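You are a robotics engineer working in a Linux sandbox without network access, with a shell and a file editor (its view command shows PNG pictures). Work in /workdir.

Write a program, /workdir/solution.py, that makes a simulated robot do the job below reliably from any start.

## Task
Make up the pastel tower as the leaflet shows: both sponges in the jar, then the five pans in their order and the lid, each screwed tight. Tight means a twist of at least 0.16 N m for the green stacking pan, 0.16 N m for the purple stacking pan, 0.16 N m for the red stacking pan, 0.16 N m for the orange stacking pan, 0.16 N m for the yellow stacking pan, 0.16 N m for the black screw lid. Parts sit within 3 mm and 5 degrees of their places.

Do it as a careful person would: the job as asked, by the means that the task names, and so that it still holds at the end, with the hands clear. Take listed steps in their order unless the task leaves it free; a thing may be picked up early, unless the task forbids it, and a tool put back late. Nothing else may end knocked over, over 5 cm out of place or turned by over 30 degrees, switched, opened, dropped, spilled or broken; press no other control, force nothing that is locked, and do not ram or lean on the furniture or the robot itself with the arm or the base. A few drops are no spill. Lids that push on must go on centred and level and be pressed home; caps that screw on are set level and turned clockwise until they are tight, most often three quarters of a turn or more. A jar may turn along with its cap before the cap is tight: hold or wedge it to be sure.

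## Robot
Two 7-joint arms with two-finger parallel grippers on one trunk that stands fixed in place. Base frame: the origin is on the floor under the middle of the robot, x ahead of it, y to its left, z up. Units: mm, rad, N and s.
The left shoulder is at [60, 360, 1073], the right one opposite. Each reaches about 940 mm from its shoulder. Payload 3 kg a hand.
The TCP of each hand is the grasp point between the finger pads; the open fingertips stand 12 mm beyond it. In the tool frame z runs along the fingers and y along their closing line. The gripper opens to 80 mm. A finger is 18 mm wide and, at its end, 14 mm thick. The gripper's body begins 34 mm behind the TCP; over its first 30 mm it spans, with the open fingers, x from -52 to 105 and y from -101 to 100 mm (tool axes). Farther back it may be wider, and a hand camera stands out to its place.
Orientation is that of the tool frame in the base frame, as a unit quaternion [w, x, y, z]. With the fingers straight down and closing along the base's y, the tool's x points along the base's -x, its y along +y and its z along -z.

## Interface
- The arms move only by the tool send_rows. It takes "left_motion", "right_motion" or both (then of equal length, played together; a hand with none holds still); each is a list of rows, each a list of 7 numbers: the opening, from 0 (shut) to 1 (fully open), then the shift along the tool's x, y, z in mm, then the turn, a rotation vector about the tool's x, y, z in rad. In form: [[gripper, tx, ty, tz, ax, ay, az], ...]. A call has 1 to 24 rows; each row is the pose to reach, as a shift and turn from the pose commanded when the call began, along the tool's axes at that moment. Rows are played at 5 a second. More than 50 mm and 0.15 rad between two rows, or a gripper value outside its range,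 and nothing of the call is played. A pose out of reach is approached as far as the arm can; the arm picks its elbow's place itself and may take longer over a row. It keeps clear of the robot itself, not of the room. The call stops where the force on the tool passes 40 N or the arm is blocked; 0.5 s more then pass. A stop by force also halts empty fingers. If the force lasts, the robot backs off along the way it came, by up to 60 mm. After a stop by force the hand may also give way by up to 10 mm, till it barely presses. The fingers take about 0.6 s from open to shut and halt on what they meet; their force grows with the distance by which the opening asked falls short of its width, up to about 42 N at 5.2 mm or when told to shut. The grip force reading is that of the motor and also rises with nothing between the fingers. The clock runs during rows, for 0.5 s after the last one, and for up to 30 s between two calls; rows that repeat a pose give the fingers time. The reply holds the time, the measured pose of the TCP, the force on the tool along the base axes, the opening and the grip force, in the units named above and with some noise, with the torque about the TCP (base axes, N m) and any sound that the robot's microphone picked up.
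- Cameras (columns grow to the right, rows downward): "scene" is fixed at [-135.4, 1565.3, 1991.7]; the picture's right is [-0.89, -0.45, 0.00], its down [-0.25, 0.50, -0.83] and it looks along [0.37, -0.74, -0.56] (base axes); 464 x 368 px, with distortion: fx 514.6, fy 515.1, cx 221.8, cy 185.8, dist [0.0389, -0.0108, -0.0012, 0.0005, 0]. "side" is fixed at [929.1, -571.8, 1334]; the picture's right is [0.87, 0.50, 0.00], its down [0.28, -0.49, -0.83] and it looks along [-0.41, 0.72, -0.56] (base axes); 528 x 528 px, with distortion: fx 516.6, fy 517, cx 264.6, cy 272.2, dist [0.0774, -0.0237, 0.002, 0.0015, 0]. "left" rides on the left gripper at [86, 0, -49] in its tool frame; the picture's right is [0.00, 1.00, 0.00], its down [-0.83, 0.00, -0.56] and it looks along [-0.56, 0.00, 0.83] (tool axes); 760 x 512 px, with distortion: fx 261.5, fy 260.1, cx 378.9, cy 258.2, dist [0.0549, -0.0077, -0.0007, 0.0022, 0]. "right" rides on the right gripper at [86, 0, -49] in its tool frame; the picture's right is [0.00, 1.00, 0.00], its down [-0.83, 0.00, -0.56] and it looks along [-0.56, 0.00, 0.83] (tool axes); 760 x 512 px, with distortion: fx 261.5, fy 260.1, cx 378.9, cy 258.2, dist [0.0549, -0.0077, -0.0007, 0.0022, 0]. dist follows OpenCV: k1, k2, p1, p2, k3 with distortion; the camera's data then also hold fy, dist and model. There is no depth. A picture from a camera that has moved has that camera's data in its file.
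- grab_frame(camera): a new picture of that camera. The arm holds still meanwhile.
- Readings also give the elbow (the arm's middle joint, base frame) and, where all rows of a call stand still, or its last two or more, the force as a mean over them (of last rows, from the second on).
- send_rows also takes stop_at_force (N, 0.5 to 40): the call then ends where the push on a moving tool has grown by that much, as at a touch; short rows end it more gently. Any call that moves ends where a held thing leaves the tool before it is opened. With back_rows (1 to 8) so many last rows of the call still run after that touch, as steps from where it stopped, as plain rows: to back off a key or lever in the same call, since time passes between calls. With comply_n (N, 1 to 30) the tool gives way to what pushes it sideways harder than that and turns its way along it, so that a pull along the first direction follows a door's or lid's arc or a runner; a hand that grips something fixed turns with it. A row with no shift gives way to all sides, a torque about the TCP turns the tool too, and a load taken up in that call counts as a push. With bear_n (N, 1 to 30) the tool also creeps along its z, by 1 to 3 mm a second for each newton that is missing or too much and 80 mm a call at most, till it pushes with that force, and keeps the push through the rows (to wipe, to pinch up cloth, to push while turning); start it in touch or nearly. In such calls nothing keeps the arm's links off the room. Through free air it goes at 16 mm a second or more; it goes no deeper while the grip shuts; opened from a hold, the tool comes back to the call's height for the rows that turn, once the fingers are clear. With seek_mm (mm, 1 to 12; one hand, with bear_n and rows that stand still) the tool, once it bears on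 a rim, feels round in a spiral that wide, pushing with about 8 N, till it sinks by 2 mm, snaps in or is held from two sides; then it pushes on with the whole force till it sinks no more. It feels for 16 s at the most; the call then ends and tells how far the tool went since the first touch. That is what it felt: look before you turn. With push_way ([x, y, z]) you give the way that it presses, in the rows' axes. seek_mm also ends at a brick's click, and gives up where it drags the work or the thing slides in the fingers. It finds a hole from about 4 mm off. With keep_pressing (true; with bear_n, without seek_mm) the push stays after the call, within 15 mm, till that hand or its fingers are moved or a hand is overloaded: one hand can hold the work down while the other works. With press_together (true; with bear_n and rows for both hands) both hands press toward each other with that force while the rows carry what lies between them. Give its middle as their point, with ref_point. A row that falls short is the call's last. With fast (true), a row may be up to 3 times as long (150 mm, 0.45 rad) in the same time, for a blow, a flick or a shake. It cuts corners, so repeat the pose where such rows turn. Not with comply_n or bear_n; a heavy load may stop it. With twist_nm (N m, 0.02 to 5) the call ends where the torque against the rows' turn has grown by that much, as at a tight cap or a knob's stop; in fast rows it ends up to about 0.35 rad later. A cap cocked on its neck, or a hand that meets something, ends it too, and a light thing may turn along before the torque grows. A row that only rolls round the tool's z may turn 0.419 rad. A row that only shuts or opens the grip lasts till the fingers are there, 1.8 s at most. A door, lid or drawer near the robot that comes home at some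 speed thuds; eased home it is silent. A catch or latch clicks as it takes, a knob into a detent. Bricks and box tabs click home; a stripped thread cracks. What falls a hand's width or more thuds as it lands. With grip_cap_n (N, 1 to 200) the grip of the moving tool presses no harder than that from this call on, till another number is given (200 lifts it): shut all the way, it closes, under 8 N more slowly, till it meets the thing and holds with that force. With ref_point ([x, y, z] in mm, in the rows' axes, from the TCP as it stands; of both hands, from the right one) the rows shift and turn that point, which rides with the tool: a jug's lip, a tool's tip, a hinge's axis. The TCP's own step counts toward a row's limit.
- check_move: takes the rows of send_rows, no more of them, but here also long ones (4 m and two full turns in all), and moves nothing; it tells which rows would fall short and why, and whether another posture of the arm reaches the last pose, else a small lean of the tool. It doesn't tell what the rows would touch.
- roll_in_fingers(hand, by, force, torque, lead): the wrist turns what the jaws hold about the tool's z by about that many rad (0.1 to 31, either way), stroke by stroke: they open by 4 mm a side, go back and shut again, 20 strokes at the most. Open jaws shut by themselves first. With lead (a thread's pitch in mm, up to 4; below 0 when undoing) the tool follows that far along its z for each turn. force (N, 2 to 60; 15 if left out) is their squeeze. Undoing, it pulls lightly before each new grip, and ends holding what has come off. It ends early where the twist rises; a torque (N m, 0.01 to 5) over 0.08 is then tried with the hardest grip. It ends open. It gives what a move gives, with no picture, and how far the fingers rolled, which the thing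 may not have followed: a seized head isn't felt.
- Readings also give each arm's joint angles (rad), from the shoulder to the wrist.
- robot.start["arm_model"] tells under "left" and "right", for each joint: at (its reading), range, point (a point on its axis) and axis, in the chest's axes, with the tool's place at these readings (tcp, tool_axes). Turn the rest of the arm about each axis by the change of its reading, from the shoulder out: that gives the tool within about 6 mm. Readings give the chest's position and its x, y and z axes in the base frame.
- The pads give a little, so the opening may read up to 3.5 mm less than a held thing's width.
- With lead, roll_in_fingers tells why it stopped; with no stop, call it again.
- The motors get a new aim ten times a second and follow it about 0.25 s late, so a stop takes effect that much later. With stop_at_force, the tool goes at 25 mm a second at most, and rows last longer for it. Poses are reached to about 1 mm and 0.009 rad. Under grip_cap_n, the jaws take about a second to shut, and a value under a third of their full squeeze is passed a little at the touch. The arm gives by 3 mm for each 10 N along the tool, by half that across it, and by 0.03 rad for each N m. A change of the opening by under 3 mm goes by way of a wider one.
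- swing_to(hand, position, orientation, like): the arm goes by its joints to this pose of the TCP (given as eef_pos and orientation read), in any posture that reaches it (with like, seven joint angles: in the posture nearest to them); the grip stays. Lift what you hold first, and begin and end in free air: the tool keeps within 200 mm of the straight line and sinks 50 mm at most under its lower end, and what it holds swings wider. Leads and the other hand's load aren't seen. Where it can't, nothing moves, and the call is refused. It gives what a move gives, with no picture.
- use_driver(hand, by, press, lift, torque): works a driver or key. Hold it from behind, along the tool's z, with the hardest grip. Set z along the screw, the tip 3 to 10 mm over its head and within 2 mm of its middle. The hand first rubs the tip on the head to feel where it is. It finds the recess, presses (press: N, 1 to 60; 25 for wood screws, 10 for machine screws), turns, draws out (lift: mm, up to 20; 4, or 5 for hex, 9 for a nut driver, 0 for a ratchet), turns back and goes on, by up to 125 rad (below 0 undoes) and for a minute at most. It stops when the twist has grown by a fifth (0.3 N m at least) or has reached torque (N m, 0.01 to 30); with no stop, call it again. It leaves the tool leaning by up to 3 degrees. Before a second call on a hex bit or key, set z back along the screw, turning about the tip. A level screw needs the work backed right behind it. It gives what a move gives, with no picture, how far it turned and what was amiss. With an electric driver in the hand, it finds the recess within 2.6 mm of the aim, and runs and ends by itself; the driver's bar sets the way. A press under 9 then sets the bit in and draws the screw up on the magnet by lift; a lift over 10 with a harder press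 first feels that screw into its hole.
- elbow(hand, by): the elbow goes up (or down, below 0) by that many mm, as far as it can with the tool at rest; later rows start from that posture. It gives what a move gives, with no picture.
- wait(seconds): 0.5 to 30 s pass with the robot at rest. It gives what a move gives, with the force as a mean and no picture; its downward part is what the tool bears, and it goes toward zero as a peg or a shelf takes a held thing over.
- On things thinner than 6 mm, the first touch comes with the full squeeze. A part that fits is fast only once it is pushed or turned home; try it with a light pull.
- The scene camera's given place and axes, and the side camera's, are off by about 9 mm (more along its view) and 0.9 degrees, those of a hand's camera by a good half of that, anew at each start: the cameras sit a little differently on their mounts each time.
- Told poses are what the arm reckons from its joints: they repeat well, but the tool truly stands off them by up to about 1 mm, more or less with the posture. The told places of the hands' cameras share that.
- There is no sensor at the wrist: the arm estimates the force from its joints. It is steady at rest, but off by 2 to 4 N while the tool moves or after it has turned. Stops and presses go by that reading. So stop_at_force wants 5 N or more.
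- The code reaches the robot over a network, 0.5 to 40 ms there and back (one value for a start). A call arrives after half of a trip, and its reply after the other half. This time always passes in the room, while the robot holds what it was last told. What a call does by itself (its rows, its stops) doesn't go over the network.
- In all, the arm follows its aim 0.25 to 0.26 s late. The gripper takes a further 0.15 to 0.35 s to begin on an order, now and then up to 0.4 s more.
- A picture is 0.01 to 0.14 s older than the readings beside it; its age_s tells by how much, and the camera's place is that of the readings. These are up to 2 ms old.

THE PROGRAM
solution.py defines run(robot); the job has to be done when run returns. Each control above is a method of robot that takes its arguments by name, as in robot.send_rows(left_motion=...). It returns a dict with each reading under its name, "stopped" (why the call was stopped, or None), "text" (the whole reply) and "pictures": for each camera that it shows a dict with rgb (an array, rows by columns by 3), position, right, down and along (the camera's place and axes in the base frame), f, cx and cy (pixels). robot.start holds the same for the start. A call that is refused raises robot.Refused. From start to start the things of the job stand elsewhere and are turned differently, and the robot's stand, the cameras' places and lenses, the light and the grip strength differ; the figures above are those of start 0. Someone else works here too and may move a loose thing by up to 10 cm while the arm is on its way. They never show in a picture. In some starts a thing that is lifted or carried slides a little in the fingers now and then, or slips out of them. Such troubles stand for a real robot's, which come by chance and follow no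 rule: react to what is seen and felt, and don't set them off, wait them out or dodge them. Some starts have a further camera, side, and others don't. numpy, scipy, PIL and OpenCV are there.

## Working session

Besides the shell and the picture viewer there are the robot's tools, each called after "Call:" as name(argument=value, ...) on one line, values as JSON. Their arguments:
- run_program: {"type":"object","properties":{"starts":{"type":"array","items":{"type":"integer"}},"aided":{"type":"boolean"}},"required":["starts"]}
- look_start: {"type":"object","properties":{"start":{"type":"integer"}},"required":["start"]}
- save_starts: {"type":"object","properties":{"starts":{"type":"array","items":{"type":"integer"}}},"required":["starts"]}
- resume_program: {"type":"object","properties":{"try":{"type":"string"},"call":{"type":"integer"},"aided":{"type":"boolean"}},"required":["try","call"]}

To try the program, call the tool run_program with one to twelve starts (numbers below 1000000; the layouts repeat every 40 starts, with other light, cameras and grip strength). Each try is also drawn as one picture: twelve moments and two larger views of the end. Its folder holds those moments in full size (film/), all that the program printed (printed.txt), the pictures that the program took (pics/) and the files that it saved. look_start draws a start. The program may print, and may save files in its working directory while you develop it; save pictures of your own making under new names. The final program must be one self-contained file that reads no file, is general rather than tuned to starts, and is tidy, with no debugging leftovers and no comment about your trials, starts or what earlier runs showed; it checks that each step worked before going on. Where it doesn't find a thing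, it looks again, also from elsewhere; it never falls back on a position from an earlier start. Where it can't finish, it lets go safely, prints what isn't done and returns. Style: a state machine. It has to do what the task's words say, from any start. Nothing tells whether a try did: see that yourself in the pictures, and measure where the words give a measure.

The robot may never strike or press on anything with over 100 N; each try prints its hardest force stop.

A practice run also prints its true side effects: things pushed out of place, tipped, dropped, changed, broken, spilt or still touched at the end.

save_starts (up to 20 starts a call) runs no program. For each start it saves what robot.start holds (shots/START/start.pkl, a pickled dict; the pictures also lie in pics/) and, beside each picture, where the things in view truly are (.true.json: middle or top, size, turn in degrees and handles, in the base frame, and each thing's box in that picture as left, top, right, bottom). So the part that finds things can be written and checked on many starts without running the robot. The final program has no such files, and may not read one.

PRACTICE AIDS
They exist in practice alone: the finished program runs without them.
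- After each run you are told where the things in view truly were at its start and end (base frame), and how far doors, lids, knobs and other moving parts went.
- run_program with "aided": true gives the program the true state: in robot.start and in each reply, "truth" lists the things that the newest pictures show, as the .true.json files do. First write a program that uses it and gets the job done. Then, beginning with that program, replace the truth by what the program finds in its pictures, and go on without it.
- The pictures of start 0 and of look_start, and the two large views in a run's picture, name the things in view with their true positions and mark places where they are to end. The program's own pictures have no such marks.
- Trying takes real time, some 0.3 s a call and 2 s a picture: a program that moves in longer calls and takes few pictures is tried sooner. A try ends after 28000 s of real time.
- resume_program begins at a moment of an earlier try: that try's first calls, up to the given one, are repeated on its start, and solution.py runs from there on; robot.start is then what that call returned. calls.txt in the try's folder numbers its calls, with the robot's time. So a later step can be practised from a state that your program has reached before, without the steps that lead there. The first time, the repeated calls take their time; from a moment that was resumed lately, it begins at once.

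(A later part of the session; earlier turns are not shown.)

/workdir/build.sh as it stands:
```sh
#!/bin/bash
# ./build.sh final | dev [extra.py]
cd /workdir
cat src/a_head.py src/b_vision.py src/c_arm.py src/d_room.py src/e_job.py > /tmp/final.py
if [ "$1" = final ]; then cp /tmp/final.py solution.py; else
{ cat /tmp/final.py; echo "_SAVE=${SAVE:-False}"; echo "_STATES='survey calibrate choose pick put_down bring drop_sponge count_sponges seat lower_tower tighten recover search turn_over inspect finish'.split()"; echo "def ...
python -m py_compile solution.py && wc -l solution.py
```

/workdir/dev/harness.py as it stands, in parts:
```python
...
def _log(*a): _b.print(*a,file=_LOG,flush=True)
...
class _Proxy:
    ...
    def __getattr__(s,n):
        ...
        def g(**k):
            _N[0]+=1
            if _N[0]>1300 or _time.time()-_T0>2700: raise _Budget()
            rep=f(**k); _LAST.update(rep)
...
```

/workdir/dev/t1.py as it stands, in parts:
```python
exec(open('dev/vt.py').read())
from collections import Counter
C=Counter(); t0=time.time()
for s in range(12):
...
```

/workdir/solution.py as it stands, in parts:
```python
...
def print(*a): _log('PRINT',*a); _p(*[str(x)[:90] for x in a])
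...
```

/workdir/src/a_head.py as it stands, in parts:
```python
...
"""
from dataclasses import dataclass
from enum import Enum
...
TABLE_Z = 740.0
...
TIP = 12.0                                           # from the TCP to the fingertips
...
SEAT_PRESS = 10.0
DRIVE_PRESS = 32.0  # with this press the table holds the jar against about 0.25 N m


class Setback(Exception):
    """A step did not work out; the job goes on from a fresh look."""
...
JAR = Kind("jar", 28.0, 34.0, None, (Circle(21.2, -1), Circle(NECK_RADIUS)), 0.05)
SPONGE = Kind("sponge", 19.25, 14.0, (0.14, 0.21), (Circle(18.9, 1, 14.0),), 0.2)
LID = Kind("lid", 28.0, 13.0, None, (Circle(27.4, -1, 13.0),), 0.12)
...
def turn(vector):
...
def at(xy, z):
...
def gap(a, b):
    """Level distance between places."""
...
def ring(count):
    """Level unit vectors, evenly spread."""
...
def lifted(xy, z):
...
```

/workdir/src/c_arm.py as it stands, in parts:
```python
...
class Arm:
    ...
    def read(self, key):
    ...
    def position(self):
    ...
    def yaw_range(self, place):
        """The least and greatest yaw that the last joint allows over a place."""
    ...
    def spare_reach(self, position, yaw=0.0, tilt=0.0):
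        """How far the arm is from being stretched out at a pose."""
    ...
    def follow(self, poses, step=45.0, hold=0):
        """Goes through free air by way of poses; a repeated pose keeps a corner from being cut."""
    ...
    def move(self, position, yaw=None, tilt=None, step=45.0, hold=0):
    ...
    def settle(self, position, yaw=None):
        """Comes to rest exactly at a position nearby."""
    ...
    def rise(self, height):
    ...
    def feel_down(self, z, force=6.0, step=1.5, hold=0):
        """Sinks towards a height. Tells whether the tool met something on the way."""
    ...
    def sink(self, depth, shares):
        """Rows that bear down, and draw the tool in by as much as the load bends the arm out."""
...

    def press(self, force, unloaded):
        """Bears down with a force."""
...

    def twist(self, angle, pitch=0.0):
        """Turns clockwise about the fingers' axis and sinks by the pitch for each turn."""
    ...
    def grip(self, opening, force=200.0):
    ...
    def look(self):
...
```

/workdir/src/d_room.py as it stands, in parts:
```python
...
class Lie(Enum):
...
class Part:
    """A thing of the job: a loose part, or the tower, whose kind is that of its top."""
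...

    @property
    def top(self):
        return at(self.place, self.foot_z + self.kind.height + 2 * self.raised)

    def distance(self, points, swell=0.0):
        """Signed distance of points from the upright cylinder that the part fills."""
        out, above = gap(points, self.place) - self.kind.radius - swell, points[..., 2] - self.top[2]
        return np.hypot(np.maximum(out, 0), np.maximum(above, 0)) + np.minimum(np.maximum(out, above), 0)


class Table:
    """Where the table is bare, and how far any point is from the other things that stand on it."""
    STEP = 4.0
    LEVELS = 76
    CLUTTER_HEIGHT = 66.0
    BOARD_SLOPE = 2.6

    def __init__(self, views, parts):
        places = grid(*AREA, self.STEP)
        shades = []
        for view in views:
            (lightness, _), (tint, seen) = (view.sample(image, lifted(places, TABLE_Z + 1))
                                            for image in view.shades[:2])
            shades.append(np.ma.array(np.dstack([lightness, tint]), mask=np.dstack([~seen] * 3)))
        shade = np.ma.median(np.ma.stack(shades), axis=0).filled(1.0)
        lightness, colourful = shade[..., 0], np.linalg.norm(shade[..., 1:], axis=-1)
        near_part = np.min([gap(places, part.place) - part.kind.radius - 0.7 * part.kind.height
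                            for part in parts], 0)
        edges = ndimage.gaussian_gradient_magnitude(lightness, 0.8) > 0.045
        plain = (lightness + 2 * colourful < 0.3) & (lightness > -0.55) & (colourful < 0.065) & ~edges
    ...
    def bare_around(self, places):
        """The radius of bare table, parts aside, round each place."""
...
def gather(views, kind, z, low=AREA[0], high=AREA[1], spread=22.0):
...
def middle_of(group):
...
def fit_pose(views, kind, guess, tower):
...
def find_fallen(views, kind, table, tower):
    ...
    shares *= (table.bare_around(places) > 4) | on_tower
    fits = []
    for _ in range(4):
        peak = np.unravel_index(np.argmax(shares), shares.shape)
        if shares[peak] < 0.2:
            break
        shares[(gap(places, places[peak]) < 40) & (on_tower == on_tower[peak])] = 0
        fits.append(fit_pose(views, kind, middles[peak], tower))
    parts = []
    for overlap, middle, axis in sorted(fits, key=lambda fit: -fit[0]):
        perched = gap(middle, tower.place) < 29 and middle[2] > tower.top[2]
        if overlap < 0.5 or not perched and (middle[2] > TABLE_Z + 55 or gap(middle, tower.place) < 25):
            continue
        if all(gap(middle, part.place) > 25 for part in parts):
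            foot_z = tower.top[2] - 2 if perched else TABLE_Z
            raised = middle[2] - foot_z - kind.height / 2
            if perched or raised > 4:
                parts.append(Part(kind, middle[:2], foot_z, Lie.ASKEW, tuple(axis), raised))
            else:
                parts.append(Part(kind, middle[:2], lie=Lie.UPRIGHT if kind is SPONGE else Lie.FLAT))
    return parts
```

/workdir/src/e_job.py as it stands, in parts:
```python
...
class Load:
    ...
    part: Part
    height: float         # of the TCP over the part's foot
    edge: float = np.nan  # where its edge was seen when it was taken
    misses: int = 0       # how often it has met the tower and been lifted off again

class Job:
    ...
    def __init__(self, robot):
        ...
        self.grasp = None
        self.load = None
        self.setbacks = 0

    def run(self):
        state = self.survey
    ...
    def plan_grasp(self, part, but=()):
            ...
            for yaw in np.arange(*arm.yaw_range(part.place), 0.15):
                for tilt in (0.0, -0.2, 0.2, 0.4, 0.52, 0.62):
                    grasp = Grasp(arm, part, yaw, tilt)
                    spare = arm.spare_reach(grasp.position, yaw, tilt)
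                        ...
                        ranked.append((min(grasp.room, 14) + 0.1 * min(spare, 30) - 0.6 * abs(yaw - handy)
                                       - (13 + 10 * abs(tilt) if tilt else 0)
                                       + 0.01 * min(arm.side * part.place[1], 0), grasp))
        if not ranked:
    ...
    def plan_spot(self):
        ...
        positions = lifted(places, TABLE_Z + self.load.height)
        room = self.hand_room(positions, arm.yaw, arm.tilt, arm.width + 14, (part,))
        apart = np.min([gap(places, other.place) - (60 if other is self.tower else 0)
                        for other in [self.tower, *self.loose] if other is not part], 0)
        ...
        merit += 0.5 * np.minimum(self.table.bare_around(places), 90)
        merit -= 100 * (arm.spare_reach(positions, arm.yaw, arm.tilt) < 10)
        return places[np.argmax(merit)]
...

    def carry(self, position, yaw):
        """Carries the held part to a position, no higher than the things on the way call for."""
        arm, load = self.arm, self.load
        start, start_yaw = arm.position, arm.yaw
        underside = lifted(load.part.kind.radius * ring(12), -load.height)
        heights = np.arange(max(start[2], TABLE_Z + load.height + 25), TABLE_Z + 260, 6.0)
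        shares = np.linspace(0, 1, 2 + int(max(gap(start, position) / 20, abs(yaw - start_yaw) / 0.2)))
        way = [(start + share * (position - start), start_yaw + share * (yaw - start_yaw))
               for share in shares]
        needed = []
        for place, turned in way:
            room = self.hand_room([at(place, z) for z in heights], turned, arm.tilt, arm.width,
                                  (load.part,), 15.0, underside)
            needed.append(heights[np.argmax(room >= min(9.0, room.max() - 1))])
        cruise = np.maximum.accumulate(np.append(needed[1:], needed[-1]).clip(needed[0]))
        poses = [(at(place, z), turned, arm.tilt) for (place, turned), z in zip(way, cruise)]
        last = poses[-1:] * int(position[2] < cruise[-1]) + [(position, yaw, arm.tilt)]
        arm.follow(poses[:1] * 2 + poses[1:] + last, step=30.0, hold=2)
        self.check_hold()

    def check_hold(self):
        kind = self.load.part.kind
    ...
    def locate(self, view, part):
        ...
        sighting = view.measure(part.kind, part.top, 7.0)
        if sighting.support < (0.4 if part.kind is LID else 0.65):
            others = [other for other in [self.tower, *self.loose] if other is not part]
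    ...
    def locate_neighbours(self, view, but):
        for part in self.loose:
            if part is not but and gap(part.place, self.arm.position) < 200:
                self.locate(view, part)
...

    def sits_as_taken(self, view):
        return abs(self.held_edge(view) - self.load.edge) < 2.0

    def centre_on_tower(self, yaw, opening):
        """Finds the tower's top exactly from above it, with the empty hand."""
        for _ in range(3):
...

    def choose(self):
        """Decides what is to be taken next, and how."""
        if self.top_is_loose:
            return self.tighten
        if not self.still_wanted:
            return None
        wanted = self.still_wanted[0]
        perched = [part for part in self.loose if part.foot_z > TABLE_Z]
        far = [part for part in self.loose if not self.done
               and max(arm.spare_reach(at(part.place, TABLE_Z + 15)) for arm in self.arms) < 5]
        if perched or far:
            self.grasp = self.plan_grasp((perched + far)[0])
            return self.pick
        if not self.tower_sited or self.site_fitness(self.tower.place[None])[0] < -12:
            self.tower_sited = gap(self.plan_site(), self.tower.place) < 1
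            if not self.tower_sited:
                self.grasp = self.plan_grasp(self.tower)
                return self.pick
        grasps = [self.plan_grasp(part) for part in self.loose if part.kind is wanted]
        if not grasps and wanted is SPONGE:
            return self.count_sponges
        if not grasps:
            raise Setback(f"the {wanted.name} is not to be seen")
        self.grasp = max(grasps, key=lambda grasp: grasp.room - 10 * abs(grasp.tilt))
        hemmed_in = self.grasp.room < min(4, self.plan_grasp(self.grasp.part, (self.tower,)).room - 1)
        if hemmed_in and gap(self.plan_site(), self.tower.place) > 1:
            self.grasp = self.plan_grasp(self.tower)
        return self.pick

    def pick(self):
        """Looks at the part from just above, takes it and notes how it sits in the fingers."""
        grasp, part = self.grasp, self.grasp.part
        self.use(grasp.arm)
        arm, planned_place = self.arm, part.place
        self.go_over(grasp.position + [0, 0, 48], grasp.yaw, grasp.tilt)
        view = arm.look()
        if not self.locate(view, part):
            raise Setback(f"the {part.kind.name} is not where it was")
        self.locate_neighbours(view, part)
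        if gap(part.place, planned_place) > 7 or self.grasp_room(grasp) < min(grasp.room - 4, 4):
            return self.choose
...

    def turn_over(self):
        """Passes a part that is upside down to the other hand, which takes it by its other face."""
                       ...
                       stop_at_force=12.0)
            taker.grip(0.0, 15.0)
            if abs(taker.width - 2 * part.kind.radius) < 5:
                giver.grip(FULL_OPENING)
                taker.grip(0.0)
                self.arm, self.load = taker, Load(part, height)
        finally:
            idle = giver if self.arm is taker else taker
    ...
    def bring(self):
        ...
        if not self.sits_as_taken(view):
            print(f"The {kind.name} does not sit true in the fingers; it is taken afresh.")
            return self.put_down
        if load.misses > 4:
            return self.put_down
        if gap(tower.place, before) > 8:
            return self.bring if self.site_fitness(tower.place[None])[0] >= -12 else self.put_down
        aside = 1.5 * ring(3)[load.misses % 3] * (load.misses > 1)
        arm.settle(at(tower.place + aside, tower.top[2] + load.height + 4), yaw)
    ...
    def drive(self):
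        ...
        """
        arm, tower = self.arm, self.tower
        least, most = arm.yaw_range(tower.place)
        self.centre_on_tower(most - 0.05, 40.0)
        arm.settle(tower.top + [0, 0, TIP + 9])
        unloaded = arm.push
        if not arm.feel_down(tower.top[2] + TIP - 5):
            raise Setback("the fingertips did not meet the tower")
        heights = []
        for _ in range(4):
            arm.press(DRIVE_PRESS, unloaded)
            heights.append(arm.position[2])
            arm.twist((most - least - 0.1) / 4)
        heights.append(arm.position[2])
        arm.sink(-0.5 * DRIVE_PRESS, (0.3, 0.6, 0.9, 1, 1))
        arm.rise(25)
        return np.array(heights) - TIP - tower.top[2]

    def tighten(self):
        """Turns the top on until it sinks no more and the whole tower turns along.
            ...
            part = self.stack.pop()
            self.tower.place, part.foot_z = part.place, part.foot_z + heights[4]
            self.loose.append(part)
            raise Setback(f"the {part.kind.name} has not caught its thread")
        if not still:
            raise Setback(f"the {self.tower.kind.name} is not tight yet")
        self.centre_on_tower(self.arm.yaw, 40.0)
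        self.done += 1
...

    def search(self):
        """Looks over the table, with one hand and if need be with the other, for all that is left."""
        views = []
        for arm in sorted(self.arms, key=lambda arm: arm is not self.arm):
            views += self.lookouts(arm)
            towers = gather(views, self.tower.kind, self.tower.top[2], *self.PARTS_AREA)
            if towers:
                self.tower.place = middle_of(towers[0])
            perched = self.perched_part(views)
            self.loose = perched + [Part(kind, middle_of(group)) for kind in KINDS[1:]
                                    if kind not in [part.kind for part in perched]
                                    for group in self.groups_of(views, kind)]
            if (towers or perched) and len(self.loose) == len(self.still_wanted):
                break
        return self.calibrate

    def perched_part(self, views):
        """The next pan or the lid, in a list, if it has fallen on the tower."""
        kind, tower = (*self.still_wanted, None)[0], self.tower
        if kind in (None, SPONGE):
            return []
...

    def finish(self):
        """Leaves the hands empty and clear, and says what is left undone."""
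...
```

View /workdir/v/fallpic.png

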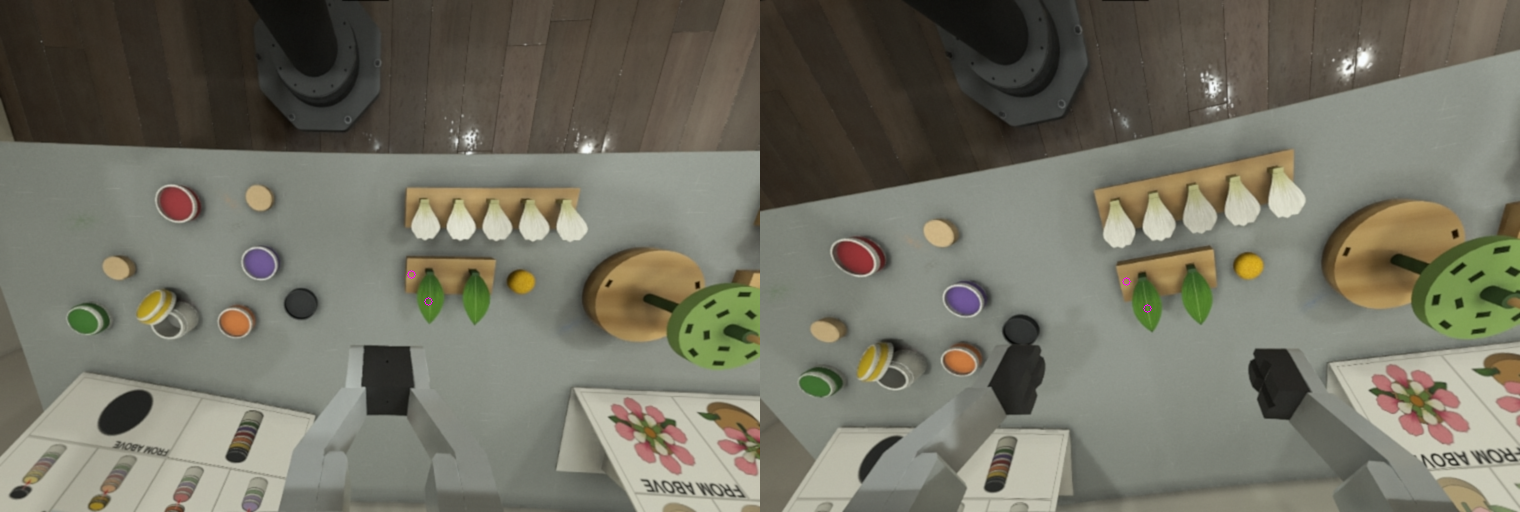

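```bash
cd /workdir; cp -r src src_v2; python - <<'E'
def sub(p,pairs):
    s=open(p).read()
    for a,b in pairs:
        if isinstance(a,tuple):
            i=s.index(a[0]); j=s.index(a[1],i) if a[1] else len(s); s=s[:i]+b+s[j:]
        else:
            assert s.count(a)==1,(s.count(a),a); s=s.replace(a,b)
    open(p,'w').write(s)

sub('src/c_arm.py',[(('    def press(self','    def twist('),'''    def press(self, force, unloaded, limit=24.0):
        """Bears down with a force, but no deeper than a limit. Gives how deep the tool was sent."""
        depth = 0.0
        for _ in range(5):
            step = np.clip(min(0.4 * (force - self.push + unloaded), limit - depth), -4.0, 9.0)
            if abs(step) < 0.6:
                break
            self.sink(step, (0.4, 0.8, 1, 1, 1, 1, 1))
            depth += step
        return depth

''')])

sub('src/d_room.py',[(('    fits = []\n',None),'''    fits = []
    for _ in range(4):
        peak = np.unravel_index(np.argmax(shares), shares.shape)
        if shares[peak] < 0.2:
            break
        shares[(gap(places, places[peak]) < 40) & (on_tower == on_tower[peak])] = 0
        overlap, middle, axis = fit_pose(views, kind, middles[peak], tower)
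        fits.append((overlap - 0.25 * (table.bare_around(middle[None, :2])[0] < 4), middle, axis))
    parts = []
    for overlap, middle, axis in sorted(fits, key=lambda fit: -fit[0]):
        perched = gap(middle, tower.place) < 29 and middle[2] > tower.top[2] - 3
        on_table = gap(middle, tower.place) > 25 and middle[2] < TABLE_Z + 55
        if overlap > 0.6 and (perched or on_table) and all(gap(middle, part.place) > 25 for part in parts):
            foot_z = tower.top[2] - 2 if perched else TABLE_Z
            raised = middle[2] - foot_z - kind.height / 2
            if perched or raised > (4 if abs(axis[2]) < 0.97 else 8):
                parts.append(Part(kind, middle[:2], foot_z, Lie.ASKEW, tuple(axis), raised))
            else:
                parts.append(Part(kind, middle[:2], lie=Lie.FLAT))
    return parts


'''),
('''    @property
    def top(self):
''','''    @property
    def perched(self):
        return self.lie is Lie.ASKEW and self.foot_z > TABLE_Z

    @property
    def top(self):
''')])

sub('src/e_job.py',[
(('    @property\n    def opening','    @property\n    def position'),'''    @property
    def opening(self):
        return 2 * self.part.kind.radius + (14 if self.part.lie is Lie.UPRIGHT else 24)

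    @property
    def tip_depth(self):
        """How far the lowest corner of the fingertips is under the TCP."""
        return TIP * np.cos(self.tilt) + 9 * abs(np.sin(self.tilt))

    @property
    def height(self):
        """Of the TCP over the part's foot."""
        spare = 3.0 if self.tilt else {SPONGE: 7.0, JAR: 10.0}.get(self.part.kind, 3.0)
        return max(spare + self.tip_depth, self.part.kind.height / 2 + self.part.raised + 4)

    @property
    def levelling_tilt(self):
        """The tool's tilt at which the part, once taken, is as near to level as the hand can bring it."""
        ahead, _, up = self.part.axis @ turn([0, 0, self.yaw])
        return np.clip(self.tilt - np.arctan2(ahead * np.sign(up), abs(up)), -0.3, 0.62)

    @property
    def awkwardness(self):
        """How far the fingers are from closing on the part's wall, and how much of its lean they leave."""
        axis = self.part.axis @ turn([0, 0, self.yaw])
        levelled = turn([0, self.levelling_tilt - self.tilt, 0]) @ axis
        return 5 * max(abs(axis[1]) - 0.12, 0) + abs(levelled[0])

'''),
('''    height: float         # of the TCP over the part's foot
''','''    height: float         # of the TCP over the part's foot
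    tilt: float = 0.0     # of the tool, for setting it down
'''),
('''        self.load = None
        self.setbacks = 0
''','''        self.load = None
        self.setbacks = 0
        self.retakes = Counter()  # how often each kind was put down because it did not sit true
'''),
('''                for tilt in (0.0, -0.2, 0.2, 0.4, 0.52, 0.62):
''','''                for tilt in (0.0,) if part.perched else (0.0, -0.2, 0.2, 0.4, 0.52, 0.62):
'''),
('''                                       - (13 + 10 * abs(tilt) if tilt else 0)
''','''                                       - (13 + 10 * abs(tilt) if tilt else 0) - 20 * grasp.awkwardness
'''),
('''        room = self.hand_room(positions, arm.yaw, arm.tilt, arm.width + 14, (part,))
''','''        room = self.hand_room(positions, arm.yaw, self.load.tilt, arm.width + 14, (part,))
'''),
('''(arm.spare_reach(positions, arm.yaw, arm.tilt) < 10)''','''(arm.spare_reach(positions, arm.yaw, self.load.tilt) < 10)'''),
(('    def carry(self','    def check_hold'),'''    def carry(self, position, yaw):
        """Carries the held part to a position, no higher than the things on the way call for."""
        arm, load = self.arm, self.load
        start, end = np.array([*arm.position[:2], arm.yaw, arm.tilt]), np.array([*position[:2], yaw, load.tilt])
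        way = np.linspace(start, end, 2 + int(max(gap(start, end) / 20, np.abs(end - start)[2:].max() / 0.2)))
        underside = lifted(load.part.kind.radius * ring(12), -load.height)
        heights = np.arange(max(arm.position[2], TABLE_Z + load.height + 25), TABLE_Z + 260, 6.0)
        needed = []
        for pose in way:
            room = self.hand_room([at(pose, z) for z in heights], *pose[2:], arm.width, (load.part,), 15.0,
                                  underside)
            needed.append(heights[np.argmax(room >= min(9.0, room.max() - 1))])
        cruise = np.maximum.accumulate(np.append(needed[1:], needed[-1]).clip(needed[0]))
        poses = [(at(pose, z), *pose[2:]) for pose, z in zip(way, cruise)]
        last = poses[-1:] * int(position[2] < cruise[-1]) + [(position, yaw, load.tilt)]
        arm.follow(poses[:1] * 2 + poses[1:] + last, step=30.0, hold=2)
        self.check_hold()

'''),
('(0.4 if part.kind is LID else 0.65)','(0.4 if part.kind is LID else 0.5)'),
('''            if part is not but and gap(part.place, self.arm.position) < 200:''','''            if part is not but and part.lie is Lie.UPRIGHT and gap(part.place, self.arm.position) < 200:'''),
('''    def sits_as_taken(self, view):
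        return abs(self.held_edge(view) - self.load.edge) < 2.0
''','''    def sits_as_taken(self, view):
        """Whether the held part has not slid; one that never shows in the fingers is trusted in the end."""
        slide = abs(self.held_edge(view) - self.load.edge)
        return self.retakes[self.load.part.kind] > 2 if np.isnan(slide) else slide < 2.0
'''),
(('    def choose(self','    def turn_over'),'''    def choose(self):
        """Decides what is to be taken next."""
        if self.top_is_loose:
            return self.tighten
        if not self.still_wanted:
            return None
        fallen = [part for part in self.loose if part.lie is not Lie.UPRIGHT]
        far = [part for part in self.loose if not self.done
               and max(arm.spare_reach(at(part.place, TABLE_Z + 15)) for arm in self.arms) < 5]
        if fallen or far:
            return self.go_for([max(fallen or far, key=lambda part: part.top[2])])
        if not self.tower_sited or self.site_fitness(self.tower.place[None])[0] < -12:
            self.tower_sited = gap(self.plan_site(), self.tower.place) < 1
            if not self.tower_sited:
                return self.go_for([self.tower])
        wanted = self.still_wanted[0]
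        parts = [part for part in self.loose if part.kind is wanted]
        if wanted is SPONGE and len(parts) < self.still_wanted.count(SPONGE):
            return self.count_sponges
        if not parts:
            raise Setback(f"the {wanted.name} is not to be seen")
        return self.go_for(parts)

    def go_for(self, parts):
        """Plans the best grasp on one of some parts, or on the tower if that leaves no room for it."""
        self.grasp = max(map(self.plan_grasp, parts), key=lambda grasp: grasp.room - 10 * abs(grasp.tilt))
        part, room = self.grasp.part, self.grasp.room
        hemmed_in = room < 4 and not part.perched and room < self.plan_grasp(part, (self.tower,)).room - 1
        if hemmed_in and gap(self.plan_site(), self.tower.place) > 1:
            self.grasp = self.plan_grasp(self.tower)
        return self.feel_face if self.grasp.part.lie is Lie.FLAT else self.pick

    def feel_face(self):
        """Feels with shut fingers which face of a fallen part is up: the underside is hollow."""
        grasp, part = self.grasp, self.grasp.part
        self.use(grasp.arm)
        arm, level = self.arm, part.top + [0, 0, grasp.tip_depth]
        self.go_over(level + [0, 0, 45], grasp.yaw, grasp.tilt, 0.0)
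        arm.settle(level + [0, 0, 16], grasp.yaw)
        arm.feel_down(TABLE_Z + grasp.tip_depth)
        excess = arm.position[2] - level[2]
        arm.rise(45)
        if excess > 3:
            part.lie, part.raised = Lie.ASKEW, excess
        else:
            part.lie = Lie.INVERTED if excess < -3 and part.kind is not SPONGE else Lie.UPRIGHT
        return self.choose

    def pick(self):
        """Looks at the part from just above, takes it and notes how it sits in the fingers."""
        grasp, part = self.grasp, self.grasp.part
        self.use(grasp.arm)
        arm, planned_place = self.arm, part.place
        self.go_over(grasp.position + [0, 0, 48], grasp.yaw, grasp.tilt)
        view = arm.look()
        if part.lie is Lie.UPRIGHT and not self.locate(view, part):
            raise Setback(f"the {part.kind.name} is not where it was")
        self.locate_neighbours(view, part)
        if gap(part.place, planned_place) > 7 or self.grasp_room(grasp) < min(grasp.room - 4, 4):
            return self.choose
        arm.opening = grasp.opening
        arm.settle(at(part.place, part.top[2] + TIP + 8), grasp.yaw)
        if arm.feel_down(grasp.position[2], force=10.0, step=4.0, hold=2):
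            raise Setback(f"the fingers met something beside the {part.kind.name}")
        foot_z = TABLE_Z if part is self.tower else part.foot_z
        self.load = Load(part, arm.position[2] - foot_z, grasp.levelling_tilt)
        arm.grip(0.0, 10.0 if part.kind is SPONGE else 200.0)
        self.check_hold()
        if part.perched:
            return self.lift_off
        if part is self.tower or part.lie is Lie.ASKEW or grasp.tilt:
            return self.put_down
        if part.lie is Lie.INVERTED:
            return self.turn_over
        self.load.edge = self.held_edge(arm.look())
        return self.bring

    def lift_off(self):
        """Lifts a part that has fallen on the tower, and sees whether the tower stays behind."""
        self.arm.move(self.arm.position + [0, 0, 52], step=15.0, hold=2)
        self.check_hold()
        stays = self.locate(self.arm.look(), self.tower) or self.load.part.kind is SPONGE
        return self.put_down if stays else self.lower_tower

    def put_down(self):
        """Sets the held part, or the tower, on a free place of the table."""
        arm, part = self.arm, self.load.part
        z = TABLE_Z + self.load.height
        for _ in range(3):
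            place = self.plan_site() if part is self.tower else self.plan_spot()
            self.carry(at(place, z + 25), np.clip(arm.yaw, *arm.yaw_range(place)))
            room = self.hand_room(at(place, z), arm.yaw, arm.tilt, arm.width + 12, (part,))
            self.locate_neighbours(arm.look(), part)
            if self.hand_room(at(place, z), arm.yaw, arm.tilt, arm.width + 12, (part,)) > min(room - 4, 3):
                break
        arm.feel_down(z - (25 if part.lie is Lie.ASKEW else 3))
        part.place = arm.position[:2]
        self.tower_sited |= part is self.tower
        self.let_go()
        return self.search if any(other.lie is Lie.ASKEW for other in self.loose) else self.choose

'''),
('''            taker.grip(0.0, 15.0)
''','''            taker.grip(0.0, 25.0)
'''),
('''                self.arm, self.load = taker, Load(part, height)
''','''                self.arm, self.load, part.lie = taker, Load(part, height), Lie.FLAT
'''),
('''            print(f"The {kind.name} does not sit true in the fingers; it is taken afresh.")
            return self.put_down
        if load.misses > 4:
            return self.put_down
''','''            print(f"The {kind.name} does not sit true in the fingers; it is taken afresh.")
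            self.retakes[kind] += 1
            return self.put_down
        if load.misses > 4:
            load.part.lie = Lie.FLAT
            return self.put_down
'''),
(('        arm, tower = self.arm, self.tower\n        least, most','    def tighten'),'''        arm, tower = self.arm, self.tower
        least, most = arm.yaw_range(tower.place)
        self.centre_on_tower(most - 0.05, DRIVE_OPENING)
        arm.settle(tower.top + [0, 0, TIP + 9])
        unloaded = arm.push
        if not arm.feel_down(tower.top[2] + TIP - 5):
            raise Setback("the fingertips did not meet the tower")
        depth = first_depth = arm.press(DRIVE_PRESS, unloaded)
        heights = [arm.position[2]]
        for _ in range(4):
            depth += arm.press(DRIVE_PRESS, unloaded, first_depth + heights[0] - heights[-1] - depth)
            arm.twist((most - least - 0.1) / 4)
            heights.append(arm.position[2])
        arm.sink(-depth - 2, (0.3, 0.6, 0.9, 1, 1))
        arm.rise(25)
        return np.array(heights) - TIP - tower.top[2]

'''),
('''            self.tower.place, part.foot_z = part.place, part.foot_z + heights[4]
            self.loose.append(part)
''','''            self.tower.place = part.place
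'''),
('self.centre_on_tower(self.arm.yaw, 40.0)','self.centre_on_tower(self.arm.yaw, DRIVE_OPENING)'),
(('    def search(self','    def finish'),'''    def search(self):
        """Looks over the table with both hands for the tower and for all that is left, however it lies."""
        arms = sorted(self.arms, key=lambda arm: arm is not self.arm)
        views = [view for arm in arms for view in self.lookouts(arm)]
        towers = gather(views, self.tower.kind, self.tower.top[2], *self.PARTS_AREA)
        if towers and len(towers[0]) > 1:
            self.tower.place = middle_of(towers[0])
        doubtful = [part.kind for part in self.loose
                    if part.lie is not Lie.UPRIGHT or self.grasp and part is self.grasp.part]
        self.loose = []
        for kind, count in Counter(self.still_wanted).items():
            lie = Lie.FLAT if kind in doubtful else Lie.UPRIGHT
            level = [Part(kind, middle_of(group), lie=lie) for group in self.groups_of(views, kind)]
            sure = kind not in doubtful and len(level) == count
            fallen = [] if sure else find_fallen(views, kind, self.table, self.tower)
            level = [part for part in level if all(gap(part.place, other.place) > 30 for other in fallen)]
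            self.loose += (fallen + level)[:count]
        return self.calibrate

'''),
])
sub('src/a_head.py',[('from dataclasses','from collections import Counter\nfrom dataclasses'),
('''against about 0.25 N m
''','''against about 0.25 N m
DRIVE_OPENING = 32.0  # the fingertips then stand well inside a part's rim
''')])
E
sed -i 's/choose pick put_down/choose feel_face lift_off pick put_down/' build.sh; ./build.sh final; python dev/fall.py | head -9; python -m pyflakes solution.py 2>&1 | head
```

```text
1357 solution.py
odd 8
  sponge 1.4s [0.93, 0.94, 0.48, 0.45] FLAT ov0.94 err[ 0.6 -0.3  1. ] tilt4/0 ; FLAT ov0.93 err[0.  0.6 0.5] tilt5/0
  green  1.5s [0.83, 0.75, 0.7, 0.86] FLAT ov0.86 err[ 1.  -2.6  0.3] tilt178/0
  purple 0.5s [0.86] FLAT ov0.86 err[0.2 0.  1.1] tilt178/180
  red pa 0.5s [0.88] FLAT ov0.88 err[-0.   0.5  0.6] tilt178/180
  orange 0.4s [0.78] FLAT ov0.78 err[ 0.4 -0.4  0.6] tilt178/180
  yellow 0.9s [0.86, 0.87] ASKEW ov0.87 err[-1.4 -2.4  0.4] tilt132/50
  lid    1.2s [0.87, 0.87, 0.16, 0.16] FLAT ov0.87 err[ 1.   0.3 -1.1] tilt178/180
odd 4
python3.13: No module named pyflakes
```

```bash
cd /workdir; cat > dev/x_drop.py <<'E'
def _pre(job):
    rng=np.random.default_rng(int(abs(job.arms[0].position[0]*1000)))
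    todo=set(rng.choice(8,3,replace=False).tolist()); orig=Job.bring
    def bring(self):
        if self.done in todo:
            todo.discard(self.done)
            a=rng.uniform(0,6.28); off=rng.choice([1.0,6,12,20,28,34])*np.array([np.cos(a),np.sin(a)]); h=rng.choice([52,52,25])
            self.carry(at(self.tower.place+off,self.tower.top[2]+self.load.height+h),self.arm.yaw)
            _log('DROP',self.load.part.kind.name,off,h)
            self.load=None; self.arm.grip(80); raise Setback('DROP')
        return orig(self)
    Job.bring=bring
    s=Job.search
    def search(self):
        r=s(self)
        _log('FOUND',[(p.kind.name,p.place.round(0).tolist(),p.lie.name,round(float(p.raised),1),round(float(np.degrees(np.arccos(abs(p.axis[2])))))) for p in self.loose if p.lie is not Lie.UPRIGHT],len(self.loose),len(self.still_wanted),'TRUE',[(a,t['centre'],t['tilt']) for a,t in _TRUTH['now'] if self.grasp and a==self.grasp.part.kind.name])
        return r
    Job.search=search
E
sed -i 's/_N\[0\]>1300 or _time.time()-_T0>2700/_N[0]>1100 or _time.time()-_T0>2500/' dev/harness.py; SAVE=True ./build.sh dev dev/x_drop.py
```

```text
1441 solution.py
```

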